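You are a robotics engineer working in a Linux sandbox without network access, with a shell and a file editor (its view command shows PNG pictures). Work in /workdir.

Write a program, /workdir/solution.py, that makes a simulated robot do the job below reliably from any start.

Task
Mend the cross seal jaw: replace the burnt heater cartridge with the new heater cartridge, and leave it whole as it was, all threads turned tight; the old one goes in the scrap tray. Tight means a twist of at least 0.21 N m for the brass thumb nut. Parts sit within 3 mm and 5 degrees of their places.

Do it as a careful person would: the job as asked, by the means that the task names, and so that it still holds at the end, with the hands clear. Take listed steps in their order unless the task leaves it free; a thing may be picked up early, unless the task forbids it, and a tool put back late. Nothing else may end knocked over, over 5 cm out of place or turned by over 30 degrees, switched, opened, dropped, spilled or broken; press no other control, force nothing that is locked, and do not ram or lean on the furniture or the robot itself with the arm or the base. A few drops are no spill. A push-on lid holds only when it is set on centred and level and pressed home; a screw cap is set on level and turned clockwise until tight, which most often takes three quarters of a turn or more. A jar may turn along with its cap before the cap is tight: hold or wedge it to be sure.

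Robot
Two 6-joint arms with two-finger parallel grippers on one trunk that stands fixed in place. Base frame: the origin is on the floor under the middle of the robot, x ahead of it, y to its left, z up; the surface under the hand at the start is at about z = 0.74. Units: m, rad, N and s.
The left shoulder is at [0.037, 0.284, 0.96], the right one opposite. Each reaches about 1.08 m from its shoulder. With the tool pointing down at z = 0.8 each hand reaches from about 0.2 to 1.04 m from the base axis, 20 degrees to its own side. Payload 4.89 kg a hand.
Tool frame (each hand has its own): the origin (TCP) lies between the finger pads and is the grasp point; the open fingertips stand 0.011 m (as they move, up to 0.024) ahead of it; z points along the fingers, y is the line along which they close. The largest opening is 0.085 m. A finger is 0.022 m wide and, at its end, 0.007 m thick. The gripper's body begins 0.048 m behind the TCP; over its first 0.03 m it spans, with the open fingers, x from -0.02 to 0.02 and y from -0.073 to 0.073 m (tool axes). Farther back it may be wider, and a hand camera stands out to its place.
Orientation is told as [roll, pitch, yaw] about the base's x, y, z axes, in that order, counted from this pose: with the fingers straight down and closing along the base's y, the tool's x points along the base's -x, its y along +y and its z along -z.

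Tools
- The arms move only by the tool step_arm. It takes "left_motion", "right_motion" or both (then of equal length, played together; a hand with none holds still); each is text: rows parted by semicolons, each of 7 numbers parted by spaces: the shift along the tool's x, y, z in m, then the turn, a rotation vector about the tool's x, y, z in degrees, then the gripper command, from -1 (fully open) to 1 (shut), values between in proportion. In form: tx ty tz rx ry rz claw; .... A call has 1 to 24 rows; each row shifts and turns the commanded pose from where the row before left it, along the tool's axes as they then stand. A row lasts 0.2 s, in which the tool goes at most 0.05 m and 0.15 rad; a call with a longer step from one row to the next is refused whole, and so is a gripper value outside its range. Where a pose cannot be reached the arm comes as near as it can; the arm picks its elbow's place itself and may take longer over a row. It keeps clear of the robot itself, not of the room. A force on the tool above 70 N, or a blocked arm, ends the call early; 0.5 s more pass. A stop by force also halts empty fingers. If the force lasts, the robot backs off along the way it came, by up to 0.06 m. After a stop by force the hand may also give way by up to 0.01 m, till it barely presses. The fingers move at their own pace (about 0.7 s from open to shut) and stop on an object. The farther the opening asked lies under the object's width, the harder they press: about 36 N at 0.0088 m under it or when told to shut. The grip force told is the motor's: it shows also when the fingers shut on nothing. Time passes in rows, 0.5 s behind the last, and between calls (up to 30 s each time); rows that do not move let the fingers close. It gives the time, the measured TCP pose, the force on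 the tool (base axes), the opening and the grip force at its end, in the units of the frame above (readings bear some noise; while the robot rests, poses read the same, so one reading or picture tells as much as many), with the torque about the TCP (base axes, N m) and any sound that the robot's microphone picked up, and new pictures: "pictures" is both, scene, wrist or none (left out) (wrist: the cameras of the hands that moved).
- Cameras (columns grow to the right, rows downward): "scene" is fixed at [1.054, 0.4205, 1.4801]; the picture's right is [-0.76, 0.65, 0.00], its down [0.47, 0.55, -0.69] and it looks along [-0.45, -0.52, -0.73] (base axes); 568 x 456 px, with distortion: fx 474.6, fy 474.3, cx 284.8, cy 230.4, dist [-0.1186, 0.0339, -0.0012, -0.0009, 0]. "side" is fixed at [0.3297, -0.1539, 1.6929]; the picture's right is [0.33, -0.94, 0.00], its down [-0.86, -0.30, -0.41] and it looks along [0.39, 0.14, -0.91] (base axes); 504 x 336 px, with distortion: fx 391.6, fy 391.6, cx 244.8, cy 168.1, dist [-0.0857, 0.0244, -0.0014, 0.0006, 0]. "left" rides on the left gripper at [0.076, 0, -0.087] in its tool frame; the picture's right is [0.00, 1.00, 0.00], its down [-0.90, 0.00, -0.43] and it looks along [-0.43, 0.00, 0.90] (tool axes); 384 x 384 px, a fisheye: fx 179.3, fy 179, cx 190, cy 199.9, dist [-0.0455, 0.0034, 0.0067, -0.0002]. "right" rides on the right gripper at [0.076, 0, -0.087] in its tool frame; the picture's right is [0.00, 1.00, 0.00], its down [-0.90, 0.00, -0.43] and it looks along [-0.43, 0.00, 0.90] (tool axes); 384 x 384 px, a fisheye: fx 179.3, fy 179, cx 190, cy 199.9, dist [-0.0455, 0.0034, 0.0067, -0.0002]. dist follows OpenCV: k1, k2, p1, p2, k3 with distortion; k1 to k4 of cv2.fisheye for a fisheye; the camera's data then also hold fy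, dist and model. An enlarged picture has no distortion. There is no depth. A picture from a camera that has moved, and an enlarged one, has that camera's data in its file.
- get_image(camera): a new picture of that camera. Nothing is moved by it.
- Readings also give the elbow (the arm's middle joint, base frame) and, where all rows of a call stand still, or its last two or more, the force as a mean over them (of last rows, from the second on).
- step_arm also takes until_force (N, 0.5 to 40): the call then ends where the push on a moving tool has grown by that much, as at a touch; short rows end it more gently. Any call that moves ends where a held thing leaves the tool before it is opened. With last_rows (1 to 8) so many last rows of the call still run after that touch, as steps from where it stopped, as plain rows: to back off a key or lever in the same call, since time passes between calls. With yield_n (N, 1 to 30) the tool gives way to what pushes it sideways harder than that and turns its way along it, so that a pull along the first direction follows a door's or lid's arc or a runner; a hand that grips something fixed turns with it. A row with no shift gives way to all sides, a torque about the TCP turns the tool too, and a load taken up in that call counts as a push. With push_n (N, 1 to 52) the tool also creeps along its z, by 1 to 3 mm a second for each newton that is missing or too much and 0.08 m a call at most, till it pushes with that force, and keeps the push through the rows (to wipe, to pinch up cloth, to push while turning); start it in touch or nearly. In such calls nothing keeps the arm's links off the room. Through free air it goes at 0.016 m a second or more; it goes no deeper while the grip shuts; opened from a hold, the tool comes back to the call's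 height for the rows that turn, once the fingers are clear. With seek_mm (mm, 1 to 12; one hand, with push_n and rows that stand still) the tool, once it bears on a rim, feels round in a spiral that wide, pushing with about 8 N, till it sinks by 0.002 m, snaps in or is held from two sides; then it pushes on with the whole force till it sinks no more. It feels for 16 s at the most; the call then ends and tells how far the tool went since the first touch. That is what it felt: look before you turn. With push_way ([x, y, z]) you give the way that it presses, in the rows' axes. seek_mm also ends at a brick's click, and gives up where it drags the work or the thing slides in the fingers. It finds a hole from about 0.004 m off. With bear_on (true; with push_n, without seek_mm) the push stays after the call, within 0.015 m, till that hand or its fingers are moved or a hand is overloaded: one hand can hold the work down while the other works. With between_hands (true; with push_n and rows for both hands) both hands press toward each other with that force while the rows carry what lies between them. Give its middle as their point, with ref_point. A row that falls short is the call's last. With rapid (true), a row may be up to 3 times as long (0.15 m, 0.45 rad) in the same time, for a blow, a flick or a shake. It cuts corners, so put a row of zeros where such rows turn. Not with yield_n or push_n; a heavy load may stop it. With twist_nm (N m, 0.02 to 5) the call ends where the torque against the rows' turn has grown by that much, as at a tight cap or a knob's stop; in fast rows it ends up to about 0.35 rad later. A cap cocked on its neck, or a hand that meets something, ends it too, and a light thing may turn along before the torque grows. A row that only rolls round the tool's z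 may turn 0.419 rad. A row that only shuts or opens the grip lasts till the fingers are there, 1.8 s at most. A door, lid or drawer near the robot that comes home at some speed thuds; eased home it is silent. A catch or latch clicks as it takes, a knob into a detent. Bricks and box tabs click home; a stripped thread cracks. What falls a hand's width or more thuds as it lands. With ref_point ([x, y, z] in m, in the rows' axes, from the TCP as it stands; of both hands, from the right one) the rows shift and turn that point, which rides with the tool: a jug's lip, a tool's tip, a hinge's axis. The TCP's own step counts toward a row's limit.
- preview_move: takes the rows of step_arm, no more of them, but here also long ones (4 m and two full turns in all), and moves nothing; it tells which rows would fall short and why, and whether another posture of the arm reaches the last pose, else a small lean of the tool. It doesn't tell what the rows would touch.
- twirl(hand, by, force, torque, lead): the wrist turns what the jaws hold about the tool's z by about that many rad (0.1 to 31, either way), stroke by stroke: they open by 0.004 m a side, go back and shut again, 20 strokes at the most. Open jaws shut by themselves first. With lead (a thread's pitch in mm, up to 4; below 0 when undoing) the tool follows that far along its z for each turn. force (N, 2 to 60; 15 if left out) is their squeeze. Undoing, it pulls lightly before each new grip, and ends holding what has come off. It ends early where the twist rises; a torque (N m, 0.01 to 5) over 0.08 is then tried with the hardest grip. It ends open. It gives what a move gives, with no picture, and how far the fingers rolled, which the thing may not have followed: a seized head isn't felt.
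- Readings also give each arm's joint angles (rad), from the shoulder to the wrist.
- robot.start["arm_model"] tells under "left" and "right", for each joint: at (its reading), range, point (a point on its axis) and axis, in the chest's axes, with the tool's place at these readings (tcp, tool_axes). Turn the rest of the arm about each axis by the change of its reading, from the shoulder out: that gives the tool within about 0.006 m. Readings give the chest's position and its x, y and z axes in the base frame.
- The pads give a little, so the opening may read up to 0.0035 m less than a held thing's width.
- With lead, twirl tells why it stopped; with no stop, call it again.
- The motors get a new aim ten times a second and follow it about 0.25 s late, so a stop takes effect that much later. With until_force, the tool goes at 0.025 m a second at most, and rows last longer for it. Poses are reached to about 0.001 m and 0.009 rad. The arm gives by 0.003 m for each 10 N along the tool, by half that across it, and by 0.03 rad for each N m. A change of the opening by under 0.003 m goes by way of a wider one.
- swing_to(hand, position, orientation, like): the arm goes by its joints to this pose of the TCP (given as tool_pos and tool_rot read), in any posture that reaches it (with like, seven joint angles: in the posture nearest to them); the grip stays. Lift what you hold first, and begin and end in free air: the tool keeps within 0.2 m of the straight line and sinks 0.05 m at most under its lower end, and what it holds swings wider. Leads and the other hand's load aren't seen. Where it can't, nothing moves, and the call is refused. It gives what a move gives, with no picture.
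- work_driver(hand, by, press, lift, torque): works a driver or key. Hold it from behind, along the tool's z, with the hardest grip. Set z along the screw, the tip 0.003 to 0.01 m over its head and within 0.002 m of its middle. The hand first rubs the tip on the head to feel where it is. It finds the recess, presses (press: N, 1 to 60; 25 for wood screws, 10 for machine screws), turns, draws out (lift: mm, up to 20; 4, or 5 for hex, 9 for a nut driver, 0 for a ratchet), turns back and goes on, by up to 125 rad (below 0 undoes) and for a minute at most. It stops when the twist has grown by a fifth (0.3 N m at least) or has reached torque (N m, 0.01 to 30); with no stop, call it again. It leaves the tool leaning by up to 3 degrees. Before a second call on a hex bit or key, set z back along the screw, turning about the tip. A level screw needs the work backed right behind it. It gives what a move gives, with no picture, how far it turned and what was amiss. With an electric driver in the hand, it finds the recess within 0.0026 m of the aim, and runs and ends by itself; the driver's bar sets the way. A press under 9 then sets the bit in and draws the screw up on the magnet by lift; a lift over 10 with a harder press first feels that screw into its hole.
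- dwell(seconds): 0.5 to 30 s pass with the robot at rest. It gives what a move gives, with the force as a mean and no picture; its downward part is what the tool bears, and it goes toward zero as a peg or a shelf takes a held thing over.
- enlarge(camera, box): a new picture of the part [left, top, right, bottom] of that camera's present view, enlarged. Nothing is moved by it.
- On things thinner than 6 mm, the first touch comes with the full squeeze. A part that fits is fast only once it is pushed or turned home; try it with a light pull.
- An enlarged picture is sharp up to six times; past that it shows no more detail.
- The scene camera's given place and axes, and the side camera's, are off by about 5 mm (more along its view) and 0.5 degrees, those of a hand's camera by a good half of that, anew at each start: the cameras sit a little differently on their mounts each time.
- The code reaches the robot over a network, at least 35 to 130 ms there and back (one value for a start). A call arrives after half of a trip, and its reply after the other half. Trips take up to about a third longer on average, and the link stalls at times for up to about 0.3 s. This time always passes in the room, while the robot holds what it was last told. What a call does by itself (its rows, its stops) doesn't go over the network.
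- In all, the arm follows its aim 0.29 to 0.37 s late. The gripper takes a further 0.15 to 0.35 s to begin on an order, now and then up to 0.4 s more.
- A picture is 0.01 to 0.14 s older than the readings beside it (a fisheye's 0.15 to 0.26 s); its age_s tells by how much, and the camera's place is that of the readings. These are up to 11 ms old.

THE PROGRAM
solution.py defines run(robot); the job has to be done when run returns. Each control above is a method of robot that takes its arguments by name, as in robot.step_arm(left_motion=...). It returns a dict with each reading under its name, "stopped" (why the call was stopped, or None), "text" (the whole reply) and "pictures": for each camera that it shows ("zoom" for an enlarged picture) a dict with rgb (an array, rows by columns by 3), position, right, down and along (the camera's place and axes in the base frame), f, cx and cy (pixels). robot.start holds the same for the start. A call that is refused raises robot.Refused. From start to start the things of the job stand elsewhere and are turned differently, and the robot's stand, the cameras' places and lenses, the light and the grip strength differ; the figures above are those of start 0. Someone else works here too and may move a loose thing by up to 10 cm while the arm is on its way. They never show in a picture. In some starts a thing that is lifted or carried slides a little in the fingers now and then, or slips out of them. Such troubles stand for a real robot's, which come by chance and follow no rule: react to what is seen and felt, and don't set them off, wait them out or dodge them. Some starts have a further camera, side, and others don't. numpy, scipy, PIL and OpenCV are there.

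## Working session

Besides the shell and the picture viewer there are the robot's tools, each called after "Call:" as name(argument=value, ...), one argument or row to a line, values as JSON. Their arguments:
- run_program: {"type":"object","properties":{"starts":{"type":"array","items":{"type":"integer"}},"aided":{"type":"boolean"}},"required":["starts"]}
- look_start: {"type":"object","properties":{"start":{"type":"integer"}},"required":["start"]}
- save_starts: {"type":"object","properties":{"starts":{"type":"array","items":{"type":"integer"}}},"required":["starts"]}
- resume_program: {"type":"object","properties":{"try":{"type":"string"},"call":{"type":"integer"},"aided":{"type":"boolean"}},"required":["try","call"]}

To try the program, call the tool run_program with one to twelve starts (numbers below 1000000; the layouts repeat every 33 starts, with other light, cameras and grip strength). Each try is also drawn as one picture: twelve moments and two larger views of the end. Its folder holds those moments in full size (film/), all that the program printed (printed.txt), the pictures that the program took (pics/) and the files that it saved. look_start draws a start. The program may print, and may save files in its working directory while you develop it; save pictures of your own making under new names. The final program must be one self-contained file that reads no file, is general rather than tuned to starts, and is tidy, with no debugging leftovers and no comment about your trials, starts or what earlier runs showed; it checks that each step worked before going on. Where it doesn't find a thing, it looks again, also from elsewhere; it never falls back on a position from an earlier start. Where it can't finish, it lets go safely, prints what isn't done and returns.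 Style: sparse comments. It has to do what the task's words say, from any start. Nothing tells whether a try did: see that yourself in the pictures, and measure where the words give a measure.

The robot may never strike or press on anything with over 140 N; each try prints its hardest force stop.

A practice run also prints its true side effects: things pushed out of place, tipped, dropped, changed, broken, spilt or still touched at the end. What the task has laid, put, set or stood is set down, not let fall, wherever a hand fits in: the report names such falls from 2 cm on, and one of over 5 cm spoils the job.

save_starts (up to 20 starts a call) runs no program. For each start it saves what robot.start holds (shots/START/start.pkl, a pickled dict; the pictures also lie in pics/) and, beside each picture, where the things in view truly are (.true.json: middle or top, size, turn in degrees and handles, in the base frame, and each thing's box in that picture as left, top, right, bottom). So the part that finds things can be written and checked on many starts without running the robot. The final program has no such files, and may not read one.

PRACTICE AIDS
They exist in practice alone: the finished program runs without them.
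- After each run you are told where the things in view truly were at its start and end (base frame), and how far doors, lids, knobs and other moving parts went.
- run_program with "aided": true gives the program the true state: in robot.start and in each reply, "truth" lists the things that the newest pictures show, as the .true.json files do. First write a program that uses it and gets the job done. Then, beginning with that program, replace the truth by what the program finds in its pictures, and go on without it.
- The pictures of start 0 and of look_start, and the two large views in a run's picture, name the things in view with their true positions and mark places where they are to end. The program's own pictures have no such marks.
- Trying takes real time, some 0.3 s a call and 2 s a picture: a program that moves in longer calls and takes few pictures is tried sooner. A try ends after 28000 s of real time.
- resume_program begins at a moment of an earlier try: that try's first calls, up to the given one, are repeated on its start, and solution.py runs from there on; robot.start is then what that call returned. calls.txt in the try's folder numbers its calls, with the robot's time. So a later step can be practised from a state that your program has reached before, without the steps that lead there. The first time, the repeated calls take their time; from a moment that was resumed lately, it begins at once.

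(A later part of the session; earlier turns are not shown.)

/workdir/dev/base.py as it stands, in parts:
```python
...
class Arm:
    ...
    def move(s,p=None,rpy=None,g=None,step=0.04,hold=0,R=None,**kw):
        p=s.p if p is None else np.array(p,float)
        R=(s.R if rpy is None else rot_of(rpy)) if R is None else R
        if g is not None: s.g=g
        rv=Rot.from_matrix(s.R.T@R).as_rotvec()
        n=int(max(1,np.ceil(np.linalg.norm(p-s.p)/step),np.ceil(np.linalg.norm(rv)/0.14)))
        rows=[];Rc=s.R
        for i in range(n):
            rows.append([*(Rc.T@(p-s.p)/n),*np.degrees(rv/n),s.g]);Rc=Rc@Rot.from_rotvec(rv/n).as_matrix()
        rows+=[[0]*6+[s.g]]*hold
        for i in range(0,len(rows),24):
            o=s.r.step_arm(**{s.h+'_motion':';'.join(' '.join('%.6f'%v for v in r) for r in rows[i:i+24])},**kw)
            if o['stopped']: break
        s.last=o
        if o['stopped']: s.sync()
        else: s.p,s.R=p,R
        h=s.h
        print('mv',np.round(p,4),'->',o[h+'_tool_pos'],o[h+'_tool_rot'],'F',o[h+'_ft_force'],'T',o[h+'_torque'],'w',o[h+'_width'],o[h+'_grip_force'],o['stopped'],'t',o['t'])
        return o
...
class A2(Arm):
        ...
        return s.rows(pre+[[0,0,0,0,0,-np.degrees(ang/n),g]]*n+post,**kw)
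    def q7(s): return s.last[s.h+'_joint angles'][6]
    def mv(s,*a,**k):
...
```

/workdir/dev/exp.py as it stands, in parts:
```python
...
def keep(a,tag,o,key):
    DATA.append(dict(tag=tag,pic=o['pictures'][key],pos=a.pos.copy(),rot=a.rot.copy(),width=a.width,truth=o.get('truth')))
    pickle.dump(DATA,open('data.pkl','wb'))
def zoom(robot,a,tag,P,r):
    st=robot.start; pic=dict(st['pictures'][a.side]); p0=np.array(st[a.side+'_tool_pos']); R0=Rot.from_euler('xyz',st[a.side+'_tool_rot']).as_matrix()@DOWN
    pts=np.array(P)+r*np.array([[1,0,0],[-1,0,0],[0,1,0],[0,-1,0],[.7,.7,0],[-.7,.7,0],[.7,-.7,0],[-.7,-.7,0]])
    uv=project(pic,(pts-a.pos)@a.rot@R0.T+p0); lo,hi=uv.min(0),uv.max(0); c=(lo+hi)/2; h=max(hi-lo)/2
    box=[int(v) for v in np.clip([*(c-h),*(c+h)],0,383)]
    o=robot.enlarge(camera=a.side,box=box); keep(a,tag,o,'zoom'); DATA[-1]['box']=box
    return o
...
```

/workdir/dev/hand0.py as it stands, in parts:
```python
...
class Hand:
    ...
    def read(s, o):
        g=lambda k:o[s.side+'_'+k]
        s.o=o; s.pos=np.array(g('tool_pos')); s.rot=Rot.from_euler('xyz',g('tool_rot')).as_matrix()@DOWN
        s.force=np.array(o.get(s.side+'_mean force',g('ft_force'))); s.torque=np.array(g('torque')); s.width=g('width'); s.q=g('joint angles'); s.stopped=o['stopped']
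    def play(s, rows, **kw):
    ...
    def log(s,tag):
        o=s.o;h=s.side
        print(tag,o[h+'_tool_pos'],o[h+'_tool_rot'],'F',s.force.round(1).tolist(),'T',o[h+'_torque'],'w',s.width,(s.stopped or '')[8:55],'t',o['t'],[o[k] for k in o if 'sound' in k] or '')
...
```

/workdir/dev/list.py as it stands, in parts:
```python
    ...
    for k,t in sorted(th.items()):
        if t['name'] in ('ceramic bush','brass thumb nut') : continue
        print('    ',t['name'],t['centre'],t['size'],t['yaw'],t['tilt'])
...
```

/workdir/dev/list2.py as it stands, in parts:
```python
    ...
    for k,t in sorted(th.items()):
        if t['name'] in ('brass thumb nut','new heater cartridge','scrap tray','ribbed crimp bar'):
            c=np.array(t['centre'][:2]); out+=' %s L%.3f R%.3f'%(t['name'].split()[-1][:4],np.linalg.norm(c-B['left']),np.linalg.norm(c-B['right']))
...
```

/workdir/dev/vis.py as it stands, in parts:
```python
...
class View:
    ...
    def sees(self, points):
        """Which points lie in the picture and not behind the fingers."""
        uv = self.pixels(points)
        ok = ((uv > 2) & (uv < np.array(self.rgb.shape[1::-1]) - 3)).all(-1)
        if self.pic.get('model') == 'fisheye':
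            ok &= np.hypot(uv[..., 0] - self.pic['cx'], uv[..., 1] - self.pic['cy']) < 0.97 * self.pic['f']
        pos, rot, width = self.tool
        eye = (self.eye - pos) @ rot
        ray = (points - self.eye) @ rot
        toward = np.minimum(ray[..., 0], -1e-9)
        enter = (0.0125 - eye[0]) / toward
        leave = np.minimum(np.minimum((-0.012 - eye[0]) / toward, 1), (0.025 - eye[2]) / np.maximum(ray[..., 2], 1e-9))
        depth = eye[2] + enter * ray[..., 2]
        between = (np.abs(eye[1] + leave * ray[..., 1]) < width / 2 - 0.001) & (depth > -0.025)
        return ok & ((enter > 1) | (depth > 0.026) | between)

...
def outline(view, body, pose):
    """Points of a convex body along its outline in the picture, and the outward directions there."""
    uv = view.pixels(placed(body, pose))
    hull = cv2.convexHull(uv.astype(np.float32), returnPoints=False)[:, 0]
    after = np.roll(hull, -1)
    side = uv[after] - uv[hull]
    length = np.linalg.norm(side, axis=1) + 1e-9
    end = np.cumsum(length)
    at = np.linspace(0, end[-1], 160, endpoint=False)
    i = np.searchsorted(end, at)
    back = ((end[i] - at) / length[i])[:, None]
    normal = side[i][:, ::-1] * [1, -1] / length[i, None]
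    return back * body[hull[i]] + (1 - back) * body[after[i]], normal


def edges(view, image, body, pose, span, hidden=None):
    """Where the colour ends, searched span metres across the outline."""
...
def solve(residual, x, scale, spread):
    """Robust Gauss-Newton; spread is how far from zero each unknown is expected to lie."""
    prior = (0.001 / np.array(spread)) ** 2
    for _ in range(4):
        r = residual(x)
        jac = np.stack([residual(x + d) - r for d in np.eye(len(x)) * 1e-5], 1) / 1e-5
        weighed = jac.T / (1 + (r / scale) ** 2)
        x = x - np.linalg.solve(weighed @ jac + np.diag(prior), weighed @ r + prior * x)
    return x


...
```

```bash
cd /workdir && python3 - <<'EOF'
import pickle,numpy as np,glob,json
for i in range(33):
    T={}
    for f in glob.glob(f'shots/{i}/pics/*.true.json'):
        j=json.load(open(f)); j=j if isinstance(j,list) else j.get('things',j)
        for t in j:
            if 'centre' in t: T[t['name']]=t
    J=T['spare jaw block']; c=np.array(J['centre'][:2]); a=np.radians(J['yaw']); u=np.array([np.cos(a),np.sin(a)])*0.068
    L=np.array([0.06,0.42]); R=np.array([0.06,-0.42]); n=np.linalg.norm
    g=lambda k:T[k]['centre'][:2] if k in T else [0,0]
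    N=g('new heater cartridge'); Y=g('scrap tray')
    print(i,c,int(J['yaw']),'L%.3f'%max(n(c+u-L),n(c-u-L)),N,'%.2f'%n(N-L),Y,'L%.2f R%.2f'%(n(Y-L),n(Y-R)))
EOF
grep -h "commanded" -r runs/00[5-9]*/printed.txt runs/01*/printed.txt | grep -o "stopped in row[^|]*" | sed 's/row [0-9]*//' | cut -c1-170 | sort | uniq -c | sort -rn | head
```

```text
0 [0.658 0.058] -164 L0.747 [0.725, 0.19] 0.70 [0.795, -0.2] L0.96 R0.77
1 [0.878 0.053] -88 L0.929 [0.841, 0.251] 0.80 [0, 0] L0.42 R0.42
2 [ 0.871 -0.044] -131 L0.950 [0.775, 0.228] 0.74 [0, 0] L0.42 R0.42
3 [0.673 0.019] -133 L0.747 [0.582, 0.231] 0.56 [0.795, -0.25] L0.99 R0.75
4 [0.904 0.22 ] -113 L0.881 [0.82, 0.045] 0.85 [0, 0] L0.42 R0.42
5 [0.708 0.211] -45 L0.742 [0.707, 0.447] 0.65 [0.706, -0.039] L0.79 R0.75
6 [0.765 0.068] -111 L0.797 [0.847, 0.354] 0.79 [0.745, -0.2] L0.92 R0.72
7 [0.876 0.131] -84 L0.897 [0.74, 0.071] 0.76 [0.845, -0.2] L1.00 R0.82
8 [0.633 0.138] -74 L0.686 [0.761, 0.178] 0.74 [0.745, -0.2] L0.92 R0.72
9 [0.808 0.164] -76 L0.829 [0.87, 0.401] 0.81 [0.845, -0.2] L1.00 R0.82
10 [0.711 0.092] -96 L0.756 [0.832, 0.206] 0.80 [0, 0] L0.42 R0.42
11 [0.793 0.077] -73 L0.856 [0.637, 0.045] 0.69 [0.745, -0.2] L0.92 R0.72
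12 [0.603 0.077] -65 L0.700 [0.846, 0.16] 0.83 [0.825, -0.02] L0.88 R0.86
13 [ 0.743 -0.024] -56 L0.878 [0.865, 0.228] 0.83 [0.845, -0.25] L1.03 R0.80
14 [0.854 0.064] -90 L0.900 [0.77, 0.116] 0.77 [0.845, -0.2] L1.00 R0.82
15 [0.823 0.143] -90 L0.837 [0.937, 0.217] 0.90 [0.895, -0.2] L1.04 R0.86
16 [0.723 0.235] -65 L0.734 [0.903, 0.134] 0.89 [0, 0] L0.42 R0.42
17 [0.78  0.026] -91 L0.854 [0.934, 0.238] 0.89 [0.895, -0.25] L1.07 R0.85
18 [0.705 0.037] -127 L0.761 [0.772, 0.215] 0.74 [0.745, -0.25] L0.96 R0.71
19 [0.795 0.112] -46 L0.860 [0.795, 0.34] 0.74 [0.895, -0.2] L1.04 R0.86
20 [0.741 0.053] -140 L0.801 [0.646, 0.212] 0.62 [0.718, -0.17] L0.88 R0.70
21 [0.664 0.045] -51 L0.775 [0.911, 0.105] 0.91 [0.845, -0.2] L1.00 R0.82
22 [0.824 0.068] -65 L0.894 [0.848, 0.308] 0.80 [0.845, -0.2] L1.00 R0.82
23 [0.728 0.046] -112 L0.777 [0.69, 0.255] 0.65 [0.745, -0.2] L0.92 R0.72
24 [0.86  0.137] -12 L0.916 [0.644, 0.33] 0.59 [0, 0] L0.42 R0.42
25 [0.644 0.   ] -37 L0.787 [0.669, 0.268] 0.63 [0.745, -0.25] L0.96 R0.71
26 [0.887 0.198] -160 L0.913 [0.85, 0.357] 0.79 [0.895, -0.2] L1.04 R0.86
27 [0.812 0.096] -104 L0.833 [0.682, 0.239] 0.65 [0, 0] L0.42 R0.42
28 [0.834 0.125] -37 L0.894 [0.725, 0.275] 0.68 [0.845, -0.2] L1.00 R0.82
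29 [0.857 0.133] -136 L0.879 [0.889, 0.33] 0.83 [0.845, -0.2] L1.00 R0.82
30 [0.706 0.063] -26 L0.806 [0.789, 0.279] 0.74 [0.845, -0.2] L1.00 R0.82
31 [0.853 0.09 ] -120 L0.870 [0.811, 0.27] 0.77 [0.845, -0.2] L1.00 R0.82
32 [0.671 0.079] -118 L0.704 [0.522, 0.192] 0.52 [0.745, -0.2] L0.92 R0.72
      1 stopped in  (left hand): the force on the tool passed its limit at 70 N (the readings are from after the stop); the commanded pose is now the measured one t 101.7 
      1 stopped in  (left hand): the force on the tool changed by as much as was asked; the commanded pose now lies on the row's line, as far along as the tool got t 78.5 
      1 stopped in  (left hand): the force on the tool changed by as much as was asked; the commanded pose now lies on the row's line, as far along as the tool got t 69.3 
      1 stopped in  (left hand): the force on the tool changed by as much as was asked; the commanded pose now lies on the row's line, as far along as the tool got t 243.6 
      1 stopped in  (left hand): the force on the tool changed by as much as was asked; the commanded pose now lies on the row's line, as far along as the tool got t 221.3 
      1 stopped in  (left hand): the force on the tool changed by as much as was asked; the commanded pose now lies on the row's line, as far along as the tool got t 202.2 
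      1 stopped in  (left hand): the force on the tool changed by as much as was asked; the commanded pose now lies on the row's line, as far along as the tool got t 183.6 
      1 stopped in  (left hand): the force on the tool changed by as much as was asked; the commanded pose now lies on the row's line, as far along as the tool got t 102.9 
      1 stopped in  (left hand): it sank and bears again, or is held from two sides; the commanded pose is now the measured one
```

```bash
cd /workdir && python3 - <<'EOF'
import pickle
for i in (0,5,17):
    s=pickle.load(open(f'shots/{i}/start.pkl','rb'))
    print([k for k in s if 'chest' in k],s['chest position'],str(s['arm_model']['left'])[:330])
EOF
cat > dev/main.py <<'EOF'
"""Replaces the heater cartridge of a cross seal jaw.

A pose is x, y, z, yaw in the base frame, with z at the thing's underside.
"""
from collections import namedtuple

import cv2
import numpy as np
from scipy import ndimage
from scipy.spatial.transform import Rotation as Rot

TABLE = 0.74
HOVER = TABLE + 0.13
CAMERA = np.array([0.076, 0, -0.087])
DOWN = np.diag([-1.0, 1.0, -1.0])
TIP = 0.0239
STUD = 0.068
STUD_TOP = 0.08
THREAD = 0.0082
PITCH = 0.00125
STROKE = 5.9
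TWIST = 0.35
CELL = 0.005
GRID = np.stack(np.meshgrid(np.arange(0.35, 1.1, CELL), np.arange(-0.45, 0.65, CELL), [TABLE], indexing='ij'), -1)[:, :, 0]
VANTAGES = [(0.70, 0.12, 1.06), (0.82, 0.20, 1.05), (0.72, -0.08, 1.05), (0.76, 0.38, 1.05), (0.56, 0.15, 1.05)]

norm = np.linalg.norm


class Failed(Exception):
    """The job cannot go on."""


class Retry(Exception):
    """A step went wrong and may be begun again."""


def rz(angle):
    return Rot.from_rotvec([0, 0, angle]).as_matrix()


def nearest(angle, to=0.0, period=np.pi):
    return to + (angle - to + period / 2) % period - period / 2


def placed(points, pose):
    return points @ rz(pose[3]).T + pose[:3]


def box(length, width, low, high):
    return np.array([[x * length / 2, y * width / 2, z] for x in (-1, 1) for y in (-1, 1) for z in (low, high)])


def drum(radius, low, high):
    t = np.linspace(0, 2 * np.pi, 40, endpoint=False)
    return np.vstack([np.c_[radius * np.cos(t), radius * np.sin(t), np.full(40, z)] for z in (low, high)])


def roller(radius, length):
    return drum(radius, -length / 2, length / 2)[:, ::-1] + [0, 0, radius]


# body is the convex shape seen in that colour; grip is the TCP's height over the underside
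Kind = namedtuple('Kind', 'colour body length width height grip')
JAW = Kind('red', box(0.22, 0.09, 0.0012, 0.0108), 0.22, 0.09, 0.012, 0.046)
TRAY = Kind('orange', box(0.178, 0.118, 0.031, 0.031), 0.18, 0.12, 0.032, None)
NUT = Kind('brass', drum(0.0148, 0.006, 0.017), 0.03, 0.03, 0.017, 0.026)
BUSH = Kind('grey', drum(0.011, 0.0005, 0.0155), 0.022, 0.022, 0.016, 0.0265)
BAR = Kind('grey', box(0.16, 0.034, 0.0135, 0.014), 0.16, 0.034, 0.017, 0.0265)
NEW = Kind('grey', roller(0.0054, 0.0945) + [0, 0, 0.0006], 0.1, 0.012, 0.012, 0.0285)
BURNT = Kind('dark', roller(0.0058, 0.08), 0.1, 0.012, 0.012, 0.0285)


class Thing:
    def __init__(self, name, kind, home=None, fitted=False):
        self.name, self.kind, self.fitted = name, kind, fitted
        self.home = None if home is None else np.array(home)
        self.pose = None

    def distance(self, points):
        """From the thing's footprint."""
        local = np.abs((points - self.pose[:3]) @ rz(self.pose[3]))[..., :2]
        return norm(np.maximum(local - [self.kind.length / 2, self.kind.width / 2], 0), axis=-1)


# Seeing

class View:
    def __init__(self, pic, hand):
        self.pic, self.pos, self.rot, self.width = pic, hand.pos, hand.rot, hand.width
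        self.rgb = pic['rgb'].astype(np.float32) + 4
        self.set_mount(hand.mount)
        if hand.wood is None:
            hand.wood = np.median(self.rgb[60:220, 100:280], (0, 1))
        tint = np.log(self.rgb / hand.wood)
        table = np.ptp(tint, axis=-1) < 0.15
        self.wood = np.median(self.rgb[table], 0) if table.mean() > 0.1 else hand.wood

    def set_mount(self, mount):
        self.eye = self.pos + self.rot @ (CAMERA + mount[:3])
        self.axes = Rot.from_rotvec(self.rot @ mount[3:]).apply([self.pic[k] for k in ('right', 'down', 'along')])

    def pixels(self, points):
        pic = self.pic
        x, y, z = np.moveaxis((points - self.eye) @ self.axes.T, -1, 0)
        if pic.get('model') == 'fisheye':
            r = np.hypot(x, y) + 1e-9
            t = np.arctan2(r, z)
            k = t * np.polyval([*pic['dist'][::-1], 1], t * t) / r
        else:
            k = 1 / np.maximum(z, 1e-3)
        return np.stack([pic['f'] * k * x + pic['cx'], pic.get('fy', pic['f']) * k * y + pic['cy']], -1)

    def sees(self, points):
        """Which points lie in the picture and not behind the fingers."""
        uv = self.pixels(points)
        ok = ((uv > 2) & (uv < np.array(self.rgb.shape[1::-1]) - 3)).all(-1)
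        if self.pic.get('model') == 'fisheye':
            ok &= np.hypot(uv[..., 0] - self.pic['cx'], uv[..., 1] - self.pic['cy']) < 0.97 * self.pic['f']
        eye = (self.eye - self.pos) @ self.rot
        x, y, z = np.moveaxis((points - self.eye) @ self.rot, -1, 0)
        x = np.minimum(x, -1e-9)
        enter = (0.0125 - eye[0]) / x
        leave = np.minimum(np.minimum((-0.012 - eye[0]) / x, 1), (0.025 - eye[2]) / np.maximum(z, 1e-9))
        depth = eye[2] + enter * z
        between = (np.abs(eye[1] + leave * y) < self.width / 2 - 0.001) & (depth > -0.025)
        return ok & ((enter > 1) | (depth > 0.026) | between)

    def likeness(self, colour):
        """About 1 where a pixel has that colour and 0 on the table."""
        r, g, b = np.moveaxis(self.rgb / self.wood, -1, 0)
        red, yellow, grey = (r - g) / (r + g) / 0.25, (g - b) / (g + b) / 0.22, (b - r) / (b + r) / 0.19
        dark = (0.8 - (r + g + b) / 3) / 0.4
        value = {'red': red - np.maximum(yellow, 0),
                 'orange': np.minimum(red * 1.5, yellow * 1.5),
                 'brass': yellow - np.maximum(2 * red - 0.8, 0),
                 'grey': grey,
                 'dark': dark,
                 'any': np.max([red, yellow, grey], 0)}[colour]
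        return np.clip(value, -0.2, 1.2)

    @staticmethod
    def sample(image, uv):
        uv = uv.astype(np.float32)
        return cv2.remap(image, uv[..., 0], uv[..., 1], cv2.INTER_LINEAR, borderMode=cv2.BORDER_REPLICATE)


def outline(view, body, pose):
    """Points of a convex body along its outline in the picture, and the outward directions there."""
    uv = view.pixels(placed(body, pose))
    hull = cv2.convexHull(uv.astype(np.float32), returnPoints=False)[:, 0]
    after = np.roll(hull, -1)
    side = uv[after] - uv[hull]
    length = norm(side, axis=1) + 1e-9
    end = np.cumsum(length)
    at = np.linspace(0, end[-1], 160, endpoint=False)
    i = np.searchsorted(end, at)
    back = ((end[i] - at) / length[i])[:, None]
    return back * body[hull[i]] + (1 - back) * body[after[i]], side[i][:, ::-1] * [1, -1] / length[i, None]


def behind_jaw(points, eye):
    """Which points of the plate the parts above it may hide, in the jaw's frame."""
    hit = np.zeros(len(points), bool)
    for z in np.arange(0.014, 0.09, 0.006):
        x, y, _ = np.abs(points + (eye - points) * ((z - points[:, 2]) / (eye[2] - points[:, 2]))[:, None]).T
        hit |= (x < 0.09) & (y < 0.023) if z < 0.055 else np.hypot(x - STUD, y) < 0.018
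    return hit


class Edges:
    """Where a thing's colour ends in a picture, searched within span of its expected outline."""

    def __init__(self, view, kind, pose, span):
        points, normal = outline(view, kind.body, pose)
        seen = view.sees(placed(points, pose))
        if kind is JAW:
            seen &= ~behind_jaw(points, (view.eye - pose[:3]) @ rz(pose[3]))
        uv = view.pixels(placed(points, pose))
        scale = view.pic['f'] / ((pose[:3] - view.eye) @ view.axes[2])
        reach = np.clip(span * scale, 2.5, 60)
        steps = np.arange(-reach - 2, reach + 2.01, 0.5)
        across = view.sample(view.likeness(kind.colour), uv[:, None] + normal[:, None] * steps[:, None])
        fall = -ndimage.gaussian_filter1d(across, 2.0, axis=1, order=1, mode='nearest')
        best = 4 + np.argmax(fall[:, 4:-4] * (1 - 0.4 * (steps[4:-4] / reach) ** 2), 1)
        a, b, c = (fall[np.arange(len(best)), best + k] for k in (-1, 0, 1))
        shift = steps[best] + np.clip(0.25 * (c - a) / np.maximum(2 * b - a - c, 1e-6), -0.5, 0.5)
        good = seen & (b > 0.035)
        self.view, self.expected = view, max(seen.sum(), 60)
        self.points, self.found, self.normal = points[good], (uv + normal * shift[:, None])[good], normal[good] / scale

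    def miss(self, pose):
        return ((self.view.pixels(placed(self.points, pose)) - self.found) * self.normal).sum(1)

    def quality(self, pose, within):
        return (np.abs(self.miss(pose)) < within).sum() / self.expected


def solve(residual, x, scale, spread):
    """Robust Gauss-Newton; spread is how far from zero each unknown is expected to lie."""
    prior = (0.001 / np.array(spread)) ** 2
    for _ in range(4):
        r = residual(x)
        jac = np.stack([residual(x + d) - r for d in np.eye(len(x)) * 1e-5], 1) / 1e-5
        weighed = jac.T / (1 + (r / scale) ** 2)
        x = x - np.linalg.solve(weighed @ jac + np.diag(prior), weighed @ r + prior * x)
    return x


def fit(view, kind, pose):
    """Lays the thing's outline on the picture: gives its pose and the share of the outline that fits."""
    turn = 1e-6 if kind.length == kind.width else 1
    for span in (0.008, 0.005, 0.003, 0.002):
        found = Edges(view, kind, pose, span)
        step = solve(lambda x: found.miss(pose + x), np.zeros(4), span / 3, [0.02, 0.02, 1e-7, turn])
        pose = pose + step
    return pose, found.quality(pose, 0.002 if kind is TRAY else 0.0012)


def calibrate(views, pose):
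    """How the camera sits on its mount, from several views of the jaw's plate."""
    def misses(x):
        for view in views:
            view.set_mount(x[4:])
        return np.concatenate([edges.miss(pose + x[:4]) for edges in found])

    x = np.zeros(10)
    for span in (0.008, 0.005, 0.003, 0.002, 0.002):
        found = [Edges(view, JAW, pose + x[:4], span) for view in views]
        x = solve(misses, x, span / 4, [1, 1, 1e-7, 1] + [0.003] * 3 + [0.005] * 3)
    misses(x)
    return x[4:], pose + x[:4], min(edges.quality(pose + x[:4], 0.0007) for edges in found)


def candidates(view, kind, centre, half):
    """Places where a patch of the thing's shape and colour stands out, as (score, pose)."""
    cell = 0.004 if kind.width > 0.05 else 0.002
    t = np.arange(-half, half, cell)
    grid = np.stack(np.meshgrid(centre[0] + t, centre[1] + t, [TABLE + 0.7 * kind.height], indexing='ij'), -1)[:, :, 0]
    uv, seen = view.pixels(grid), view.sees(grid).astype(np.float32)
    own, other, grey = (np.clip(view.sample(view.likeness(c), uv), 0, 1) for c in (kind.colour, 'any', 'grey'))
    around = np.maximum(own, (1 if kind is JAW else 0.5) * other)

    def mean(image, mask):
        mask = (mask / mask.sum()).astype(np.float32)
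        share = cv2.filter2D(seen, -1, mask, borderType=cv2.BORDER_CONSTANT)
        return cv2.filter2D(image * seen, -1, mask, borderType=cv2.BORDER_CONSTANT) / np.maximum(share, 0.02), share

    n = int((np.hypot(kind.length, kind.width) / 2 + 0.02) / cell)
    x, y = np.mgrid[-n:n + 1, -n:n + 1] * cell
    is_round = kind.length == kind.width
    gap = 0.008 if kind.width > 0.05 else 0.003
    best, angle = np.zeros_like(own), np.zeros_like(own)
    for yaw in [0] if is_round else np.radians(np.arange(-90, 90, 5)):
        u, v = x * np.cos(yaw) + y * np.sin(yaw), y * np.cos(yaw) - x * np.sin(yaw)
        along, aside = np.abs(u) - kind.length / 2, np.abs(v) - kind.width / 2
        out = np.hypot(u, v) - kind.width / 2 if is_round else np.maximum(along, aside)
        rim = (out > gap) & (out < gap + 0.008)
        inside, share = mean(own, (out < 0) & (out > -0.02))
        ends = along > aside
        sides = [mean(around, rim & part)[0] for part in (ends & (u > 0), ends & (u < 0), ~ends & (v > 0), ~ends & (v < 0))]
        score = (inside - 0.5 * np.max(sides, 0) - 0.5 * np.mean(sides, 0)) * (share > 0.7)
        angle[score > best] = yaw
        best = np.maximum(best, score)
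    best *= mean(grey, np.ones((int(0.1 / cell),) * 2))[0] < 0.55
    peaks = np.argwhere((best == ndimage.maximum_filter(best, int(max(0.03, kind.length / 2) / cell))) & (best > 0.2))
    return [(best[i, j], np.array([*grid[i, j, :2], TABLE, angle[i, j]])) for i, j in peaks]


# Moving

class Hand:
    def __init__(self, robot, side):
        self.robot, self.side = robot, side
        self.sign = 1 if side == 'left' else -1
        self.base = np.array([0.06, 0.42 * self.sign])
        self.mount, self.wood, self.lens = np.zeros(6), None, None
        self.held, self.offset, self.claw, self.yaw = None, np.zeros(3), -1.0, 0.0
        self.read(robot.start)
        self.take_measured()

    def read(self, reply):
        self.pos = np.array(reply[self.side + '_tool_pos'])
        self.rot = Rot.from_euler('xyz', reply[self.side + '_tool_rot']).as_matrix() @ DOWN
        self.force = np.array(reply.get(self.side + '_mean force', reply[self.side + '_ft_force']))
        self.width = reply[self.side + '_width']
        self.wrist = reply[self.side + '_joint angles'][-1]
        self.stopped = reply.get('stopped') or ''

    def measured_yaw(self, near):
        return nearest(np.arctan2(-self.rot[0, 1], self.rot[1, 1]), near, 2 * np.pi)

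    def take_measured(self):
        self.aim, self.axes, self.yaw = self.pos.copy(), self.rot.copy(), self.measured_yaw(self.yaw)

    def radius(self, point):
        return norm(np.asarray(point)[..., :2] - self.base, axis=-1)

    def within_reach(self, point):
        point = np.array(point, float)
        limit = np.hypot(np.sqrt(0.812 ** 2 - (point[2] - 0.718) ** 2) + 0.1, 0.134)
        point[:2] = self.base + (point[:2] - self.base) * min(1, limit / self.radius(point))
        return point

    def play(self, rows, **options):
        text = ';'.join(' '.join('%.6f' % v for v in (*row, self.claw)) for row in rows)
        self.read(self.robot.step_arm(**{self.side + '_motion': text}, **options))

    def go(self, point=None, yaw=None, step=0.04, turn=0.14, rest=0, lean=0.0, **options):
        """Moves in a straight line; False if the move was stopped on the way."""
        point = self.aim if point is None else self.within_reach(point)
        yaw = self.yaw if yaw is None else yaw
        if abs(yaw - self.yaw) > 0.6 and not lean:
            self.roll(yaw - self.yaw)
        tilt = rz(-self.yaw) @ self.axes
        bend = Rot.from_matrix(tilt.T @ DOWN @ Rot.from_rotvec([0, lean, 0]).as_matrix()).as_rotvec()
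        count = int(np.ceil(max(1, norm(point - self.aim) / step, (abs(yaw - self.yaw) + norm(bend)) / turn)))
        shift, swing = (point - self.aim) / count, (yaw - self.yaw) / count
        for first in range(0, count, 20):
            rows, axes = [], self.axes
            for i in range(first + 1, min(first + 20, count) + 1):
                ahead = rz(self.yaw + swing * (i - first)) @ tilt @ Rot.from_rotvec(bend * i / count).as_matrix()
                rows.append([*shift @ axes, *Rot.from_matrix(axes.T @ ahead).as_rotvec(degrees=True)])
                axes = ahead
            done = len(rows)
            self.play(rows + [[0] * 6] * (rest if first + 20 >= count else 0), **options)
            if self.stopped:
                done = np.clip((self.pos - self.aim) @ shift / max(shift @ shift, 1e-12), 0, done)
            self.aim, self.axes, self.yaw = self.aim + shift * done, axes, self.yaw + swing * done
            if 'measured' in self.stopped:
                self.take_measured()
            self.check_held()
            if self.stopped:
                return False
        return True

    def roll(self, angle, rise=0.0, **options):
        """Turns about the tool's axis, anticlockwise from above; False if stopped on the way."""
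        count = int(np.ceil(max(abs(angle), 1e-3) / 0.41))
        wrist = self.wrist
        self.play([[0, 0, -rise, 0, 0, 0]] + [[0, 0, 0, 0, 0, -np.degrees(angle / count)]] * count, **options)
        if self.stopped:
            angle = self.measured_yaw(self.yaw + self.sign * (self.wrist - wrist)) - self.yaw
        self.aim, self.axes, self.yaw = self.aim + [0, 0, rise], self.axes @ rz(-angle), self.yaw + angle
        if 'measured' in self.stopped:
            self.take_measured()
        self.check_held()
        return not self.stopped

    def wind(self, wrist):
        self.roll(self.sign * (wrist - self.wrist))

    def rise(self, by, **options):
        return self.go(self.aim + [0, 0, by], **options)

    def settle(self, point, **options):
        """Goes to a point and takes out what the arm misses it by."""
        point = self.within_reach(point)
        if not self.go(point, **options):
            return False
        for _ in range(3):
            miss, slew = self.pos - point, self.measured_yaw(self.yaw) - self.yaw
            if norm(miss[:2]) < 0.0006 and abs(miss[2]) < 0.001 and abs(slew) < 0.008:
                break
            self.aim, self.axes = self.aim + 0.7 * miss, rz(0.7 * slew) @ self.axes
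            self.go(point, lean=options.get('lean', 0.0))
        return True

    def touch(self, z, force=4):
        """Sinks toward z; True if it met something before."""
        return not self.go([*self.aim[:2], z], step=0.005, until_force=force)

    def bear(self, depth=0.002):
        self.go([*self.aim[:2], self.pos[2] - depth], rest=2)

    def fingers(self, opening):
        self.claw = 1 - 2 * min(opening, 0.085) / 0.085
        self.play([[0] * 6])
        if 'measured' in self.stopped:
            self.take_measured()

    def let_go(self):
        self.held = None
        self.fingers(self.width + 0.016)

    def check_held(self):
        if self.held and self.width < self.grasped - 0.004:
            thing, self.held = self.held, None
            thing.pose = np.array([*self.pos[:2], TABLE, self.yaw])
            raise Retry('the %s slipped out of the fingers' % thing.name)

    def travel(self, point, yaw=None, **options):
        """Goes to a point over the table by way of a safe height."""
        if self.aim[2] < HOVER - 0.005:
            self.go([*self.aim[:2], HOVER])
        if not self.go(point, yaw, **options):
            raise Retry('the way of the %s hand was blocked' % self.side)

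    def withdraw(self):
        if self.aim[2] < TABLE + 0.2:
            self.go([*self.aim[:2], TABLE + 0.2])
        self.go([0.48, 0.36 * self.sign, 1.05], 0)

    def picture(self):
        self.lens = View(self.robot.get_image(camera=self.side)['pictures'][self.side], self)
        return self.lens

    def closeup(self, centre, radius):
        lens = self.lens or self.picture()
        points = (centre + drum(radius, 0, 0.02) - self.pos) @ self.rot @ lens.rot.T + lens.pos
        uv = lens.pixels(points)
        half = min(max(np.ptp(uv, axis=0).max() / 2, 32), 130)
        middle = np.clip((uv.min(0) + uv.max(0)) / 2, half, 383 - half)
        reply = self.robot.enlarge(camera=self.side, box=[int(v) for v in (*middle - half, *middle + half)])
        return View(reply['pictures']['zoom'], self)


class Job:
    def __init__(self, robot):
        self.robot = robot
        self.left, self.right = Hand(robot, 'left'), Hand(robot, 'right')
        self.jaw, self.tray = Thing('jaw', JAW), Thing('scrap tray', TRAY)
        self.new = Thing('new cartridge', NEW, (0, 0, 0.032))
        self.burnt = Thing('burnt cartridge', BURNT, (0, 0, 0.032), True)
        self.bar = Thing('crimp bar', BAR, (0, 0, 0.036), True)
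        self.bushes = [Thing('ceramic bush', BUSH, (x, 0, 0.05), True) for x in (-STUD, STUD)]
        self.nuts = [Thing('thumb nut', NUT, (x, 0, 0.066), True) for x in (-STUD, STUD)]
        self.things = [self.jaw, self.tray, self.new, self.burnt, self.bar, *self.bushes, *self.nuts]
        self.table = np.zeros(GRID.shape[:2], bool)
        self.stood = None

    # Finding

    def lying(self, but):
        return [t for t in self.things if t is not but and t.pose is not None and not t.fitted]

    def overlook(self, hand, point):
        hand.travel(point, 0, rest=2)
        view = hand.picture()
        other = ndimage.uniform_filter(view.sample(view.likeness('any'), view.pixels(GRID)), 2)
        self.table |= view.sees(GRID) & (other < 0.45)
        return view

    def spot(self, view, thing, tried=()):
        """The likeliest place of a thing in a wide picture."""
        last = thing.pose
        found = candidates(view, thing.kind, view.pos, 0.5)
        taken = [t for t in self.lying(thing) if t.kind.colour == thing.kind.colour]
        ranked = [(score - (0 if last is None else norm(pose[:2] - last[:2])), pose) for score, pose in found
                  if all(norm(pose[:2] - old[:2]) > 0.015 for old in tried)
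                  and all(t.distance(pose[:3]) > 0.004 for t in taken)]
        if ranked:
            pose = max(ranked, key=lambda item: item[0])[1]
            pose[3] = nearest(pose[3], 0 if last is None else last[3])
            return pose

    def inspect(self, hand, thing, pose, over=None):
        """Measures a thing from close above; None if it isn't there."""
        kind = thing.kind
        if abs(pose[3]) > 1.9:
            pose = np.r_[pose[:3], nearest(pose[3])]
        point = pose[:3] if over is None else placed(over, pose)
        hand.travel([*point[:2], HOVER + (0.05 if kind is TRAY else 0)], pose[3], rest=2)
        view = hand.closeup(pose[:3], np.hypot(kind.length, kind.width) / 2 + 0.02)
        pose, quality = fit(view, kind, pose)
        if quality > 0.6:
            return pose

    def search(self, hand, thing):
        tried = []
        places = [] if thing.pose is None else [(*thing.pose[:2], 1.0)]
        places += [(x, y if hand is self.left else y - 0.3, z) for x, y, z in VANTAGES]
        for place in places:
            view = self.overlook(hand, place)
            for _ in range(2):
                guess = self.spot(view, thing, tried)
                if guess is None:
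                    break
                pose = self.inspect(hand, thing, guess)
                if pose is not None:
                    return pose
                tried.append(guess)
        raise Failed('the %s was not found' % thing.name)

    def look(self, hand, thing, over=None):
        """Brings the hand over a thing and its pose up to date."""
        for _ in range(4):
            last = thing.pose
            pose = None if last is None else self.inspect(hand, thing, last, over)
            thing.pose = self.search(hand, thing) if pose is None else pose
            if pose is not None and norm(pose[:2] - last[:2]) < 0.006:
                return
        raise Failed('the %s could not be measured' % thing.name)

    def survey(self):
        self.right.withdraw()
        for place in VANTAGES[:2]:
            view = self.overlook(self.left, place)
            for thing in (self.jaw, self.tray, self.new):
                if thing.pose is None:
                    thing.pose = self.spot(view, thing)
        self.look(self.left, self.jaw)
        views = []
        for y, z, yaw in ((0, 0, 0), (0.09, 0.03, 0), (-0.09, 0.03, 0), (0, 0.1, 0), (0, 0.1, 1.6), (0, 0, 1.6), (0, 0, -1.6)):
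            self.left.travel(self.jaw.pose[:3] + [0, y, HOVER - TABLE + z], yaw, rest=2)
            views.append(self.left.closeup(self.jaw.pose[:3], 0.13))
        mount, pose, quality = calibrate(views, self.jaw.pose)
        if quality < 0.6:
            raise Retry('the views of the jaw do not agree')
        self.left.mount, self.jaw.pose = mount, pose

    def room(self, but):
        """How far each place on the table is from its edges and from other things."""
        table = self.table.copy()
        for thing in self.lying(None):
            table |= thing.distance(GRID) < 0.03
        table = ndimage.binary_fill_holes(table)
        edge = ndimage.distance_transform_edt(np.pad(table, 1))[1:-1, 1:-1] * CELL - 0.02
        return np.min([edge] + [t.distance(GRID) for t in self.lying(but)], 0)

    def free_place(self, thing, hands):
        room, best = self.room(thing), (np.inf, None)
        start = hands[0]
        cost = norm(GRID[..., :2] - start.pos[:2], axis=-1)
        for hand in hands:
            cost = cost + 20 * np.maximum(hand.radius(GRID) - 0.83, 0)
        for yaw in (nearest(start.yaw), -1.2, -0.6, 0, 0.6, 1.2):
            ends = np.linspace(-0.5, 0.5, 5)[:, None] * (thing.kind.length - thing.kind.width) * rz(yaw)[:2, 0] / CELL
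            clear = np.min([ndimage.shift(room, end, order=0) for end in ends], 0)
            total = cost + 8 * np.maximum(0.06 - clear, 0) + 0.02 * abs(yaw - start.yaw)
            i = np.unravel_index(total.argmin(), total.shape)
            if total[i] < best[0]:
                best = total[i], np.r_[GRID[i], yaw]
        return best[1]

    # Handling

    def close_on(self, hand, thing, z, width):
        """Comes down open from above and shuts on the thing."""
        point = np.array([*thing.pose[:2], z])
        hand.fingers(width + (0.014 if thing.fitted else 0.018))
        hand.go([*point[:2], min(hand.aim[2], HOVER)])
        if not hand.go(point + [0, 0, 0.028], step=0.02) or not hand.settle(point + [0, 0, 0.002], step=0.005, until_force=6):
            raise Retry('the fingers met something on the way to the %s' % thing.name)
        if thing is self.burnt and thing.fitted:
            hand.touch(z - 0.004, 3)
        else:
            hand.go(point)
        if norm(hand.pos[:2] - point[:2]) > 0.006:
            raise Failed('the %s is out of reach' % thing.name)
        hand.fingers(0)
        if abs(hand.width - width) > 0.004:
            hand.fingers(width + 0.018)
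            raise Retry('the fingers missed the %s' % thing.name)
        hand.offset = (thing.pose[:3] - hand.pos) @ hand.rot * [1, 0, 1]

    def lift(self, hand, thing):
        hand.held, hand.grasped = thing, hand.width
        if thing.fitted:
            for _ in range(8):
                if hand.go([*hand.aim[:2], TABLE + STUD_TOP + thing.kind.grip + 0.004], step=0.005, until_force=11):
                    break
                hand.go(hand.aim + np.r_[hand.force[:2], 0] * 0.00015, rest=2)
                if hand.force[2] < -16:
                    raise Failed('the %s is stuck' % thing.name)
            thing.fitted = False
        hand.go([*hand.aim[:2], HOVER], step=0.025)

    def is_fast(self, hand):
        """A light pull tells whether the gripped nut is on its thread."""
        back = hand.aim
        fast = not hand.rise(0.006, step=0.002, until_force=5)
        hand.go(back)
        return fast

    def unscrew(self, hand, nut):
        hand.wind(-STROKE / 2)
        self.close_on(hand, nut, nut.pose[2] + NUT.grip, NUT.width)
        for stroke in range(12):
            hand.roll(STROKE, PITCH * STROKE / (2 * np.pi))
            if (stroke + 1) * PITCH * STROKE / (2 * np.pi) > THREAD and not self.is_fast(hand):
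                return
            self.regrip(hand, -STROKE / 2)
        raise Failed('a thumb nut does not come off')

    def regrip(self, hand, wrist):
        hand.fingers(NUT.width + 0.01)
        hand.wind(wrist)
        hand.fingers(0)
        if abs(hand.width - NUT.width) > 0.004:
            raise Retry('the fingers missed the thumb nut')

    def fetch(self, hand, thing):
        """Ends with the thing in the hand, at the height for carrying."""
        if thing.fitted:
            self.look(hand, self.jaw, thing.home)
            thing.pose = np.r_[placed(thing.home, self.jaw.pose), self.jaw.pose[3]]
        else:
            self.look(hand, thing)
        if thing.fitted and thing.kind is NUT:
            self.unscrew(hand, thing)
        else:
            hand.go(yaw=thing.pose[3])
            grip = 0.026 if thing is self.burnt and not thing.fitted else thing.kind.grip
            self.close_on(hand, thing, thing.pose[2] + grip, thing.kind.width)
        self.lift(hand, thing)

    def set_down(self, hand, pose):
        thing, z = hand.held, pose[2] + hand.held.kind.grip
        hand.travel([*pose[:2], HOVER], pose[3])
        hand.go([*pose[:2], z + 0.035])
        hand.touch(z - 0.008, 3)
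        hand.bear(0.001)
        if hand.pos[2] > z + 0.012:
            self.table &= norm(GRID[..., :2] - pose[:2], axis=-1) > 0.03
            return False
        thing.pose = np.r_[(hand.pos + hand.rot @ hand.offset)[:2], pose[2:]]
        hand.let_go()
        hand.go([*hand.aim[:2], HOVER])
        return True

    def park(self, hand, *others):
        if not any(self.set_down(hand, self.free_place(hand.held, (hand, *others))) for _ in range(4)):
            raise Failed('there is no free place for the %s' % hand.held.name)

    def sink(self, hand, z):
        """Lowers the held part to z, giving way to what guides it; False if it stands on something."""
        for _ in range(8):
            before = hand.pos[2]
            hand.touch(z - 0.002, 5)
            hand.bear(min(0.002, hand.pos[2] - z + 0.002))
            if hand.pos[2] < z + 0.0016:
                return True
            if before - hand.pos[2] < 0.0006 and norm(hand.force[:2]) < 2.5:
                break
            hand.go(hand.aim + np.r_[hand.force[:2], 0] * 0.00015)
        return False

    def insert(self, hand, thing, z, entry):
        """Feels the held part into its place on the jaw, where its underside is at z."""
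        home = placed(thing.home, self.jaw.pose)
        aim = home - hand.rot @ hand.offset * [1, 1, 0]
        grip = hand.offset[2] if thing is self.new else thing.kind.grip
        hand.go([*aim[:2], min(hand.aim[2], TABLE + entry + grip + 0.018)], step=0.02)
        for x, y in ((0, 0), (2, 0), (-2, 0), (0, 2), (0, -2), (4, 0), (-4, 0)):
            point = aim + hand.rot @ [x / 1000, y / 1000, 0]
            hand.settle([*point[:2], TABLE + entry + grip + 0.005], step=0.008)
            if self.sink(hand, TABLE + z + grip):
                return
            hand.go([*hand.aim[:2], TABLE + entry + grip + 0.006], step=0.006)
        raise Retry('the %s did not go into its place' % thing.name)

    def mount(self, hand):
        thing = hand.held
        self.look(hand, self.jaw, thing.home)
        hand.go(yaw=self.jaw.pose[3])
        if thing.kind is NUT:
            hand.wind(STROKE / 2)
            self.insert(hand, thing, thing.home[2] + THREAD, STUD_TOP)
            hand.roll(-STROKE, -PITCH * STROKE / (2 * np.pi))
            if not self.is_fast(hand):
                raise Retry('the thumb nut did not take the thread')
            hand.held, thing.fitted = None, True
            self.screw_down(hand)
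        else:
            self.insert(hand, thing, thing.home[2], 0.036 if thing is self.new else STUD_TOP)
            hand.rise(0.0005)
            hand.let_go()
            thing.fitted = True
        hand.go([*hand.aim[:2], HOVER])

    def screw_down(self, hand):
        for _ in range(8):
            self.regrip(hand, STROKE / 2)
            if not hand.roll(-STROKE, -PITCH * STROKE / (2 * np.pi), twist_nm=0.15):
                break
        for _ in range(4):
            hand.fingers(NUT.width + 0.01)
            hand.wind(0.5)
            hand.read(self.robot.twirl(hand=hand.side, by=2.0, force=40, torque=TWIST, lead=PITCH * 1000))
            hand.yaw += hand.sign * (hand.wrist - 0.5)
            hand.take_measured()
            if 'torque asked' in hand.stopped:
                return
        raise Failed('a thumb nut does not get tight')

    def height(self, hand, point, expected):
        """Feels how high the top of something is."""
        hand.travel([*point[:2], HOVER])
        hand.fingers(0)
        hand.touch(expected + TIP - 0.006, 3)
        hand.bear(0.0015)
        z = hand.pos[2] - TIP
        hand.go([*hand.aim[:2], HOVER])
        return z

    def drag(self, hand, target):
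        self.look(hand, self.jaw)
        hand.go(yaw=self.jaw.pose[3])
        self.close_on(hand, self.jaw, TABLE + JAW.grip, 0.04)
        hand.go(hand.aim + np.r_[target - self.jaw.pose[:2], 0], step=0.006)
        self.jaw.pose[:2] = target
        hand.let_go()

    def bring_near(self):
        """Slides the jaw toward the arm if a stud is at the end of its reach."""
        hand, jaw = self.left, self.jaw
        studs = placed(np.array([nut.home for nut in self.nuts]), jaw.pose)
        if hand.radius(studs).max() < 0.895:
            return
        room, near = self.room(jaw), GRID[..., :2] - jaw.pose[:2]
        moves = [m for m in near[norm(near, axis=-1) < 0.11][::3] if hand.radius(studs[:, :2] + m).max() < 0.885]
        if not moves:
            raise Failed('the jaw is out of reach')

        def cost(move):
            swept = np.min([jaw.distance(GRID - np.r_[move * k, 0]) for k in (0.5, 1)], 0) == 0
            return norm(move) + 4 * max(0.03 - room[swept].min(), 0)

        if self.stood is None:
            self.stood = jaw.pose[:2].copy()
        self.drag(hand, jaw.pose[:2] + min(moves, key=cost))

    # The steps

    def take_off(self, thing):
        self.fetch(self.left, thing)
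        self.park(self.left)

    def put_on(self, thing):
        self.fetch(self.left, thing)
        self.mount(self.left)

    def scrap(self):
        hand = self.left
        if self.tray.pose is None:
            self.look(hand, self.tray)
        if hand.radius(self.tray.pose) > 0.86:
            if self.burnt.fitted or self.right.radius(self.burnt.pose) > 0.88:
                self.right.withdraw()
                self.fetch(hand, self.burnt)
                self.park(hand, self.right)
            hand.withdraw()
            hand = self.right
        self.fetch(hand, self.burnt)
        self.look(hand, self.tray)
        if not self.set_down(hand, self.tray.pose + [0, 0, 0.004, 0]):
            raise Retry('the burnt cartridge did not reach the floor of the tray')
        self.right.withdraw()

    def put_back(self):
        if self.stood is not None:
            self.drag(self.left, self.stood)

    def free_hands(self):
        for hand in (self.left, self.right):
            if hand.held:
                try:
                    self.park(hand)
                except Retry as trouble:
                    print(trouble)
            if hand.aim[2] < HOVER - 0.005:
                hand.let_go()
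                hand.go([*hand.aim[:2], HOVER])

    def attempt(self, step, *args):
        for _ in range(6):
            try:
                return step(*args)
            except Retry as trouble:
                print('%s; trying again' % trouble)
                self.free_hands()
        raise Failed('it went wrong again and again')

    def steps(self):
        yield 'find the jaw', self.survey
        yield 'bring the jaw within reach', self.bring_near
        for thing in (*self.nuts, *self.bushes, self.bar):
            yield 'take off the ' + thing.name, self.take_off, thing
        yield 'put the burnt cartridge in the scrap tray', self.scrap
        for thing in (self.new, self.bar, *self.bushes, *self.nuts):
            yield 'fit the ' + thing.name, self.put_on, thing
        yield 'put the jaw back where it stood', self.put_back


def run(robot):
    job = Job(robot)
    steps = list(job.steps())
    try:
        while steps:
            job.attempt(*steps[0][1:])
            steps.pop(0)
        print('Done: the new cartridge is in, both nuts are tight, the burnt one is in the scrap tray.')
    except (Failed, robot.Refused) as trouble:
        print('Stopped: %s. Not done: %s.' % (trouble, '; '.join(step[0] for step in steps)))
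    job.free_hands()
    job.right.withdraw()
    job.left.withdraw()
EOF
cat > dev/debug.py <<'EOF'


# ---- development hooks ----
import pickle, traceback
np.set_printoptions(precision=1, suppress=True, linewidth=220)
LOG = dict(views=[], fits=[])
NOW = dict(t=0, truth=[], reply={})
TRUE = {'jaw': 'jaw block', 'scrap tray': 'scrap tray', 'new cartridge': 'new heater', 'burnt cartridge': 'burnt heater', 'crimp bar': 'crimp bar', 'ceramic bush': 'bush', 'thumb nut': 'thumb nut'}
def say(*a): print('%6.1f' % NOW['t'], *a)
class Spy:
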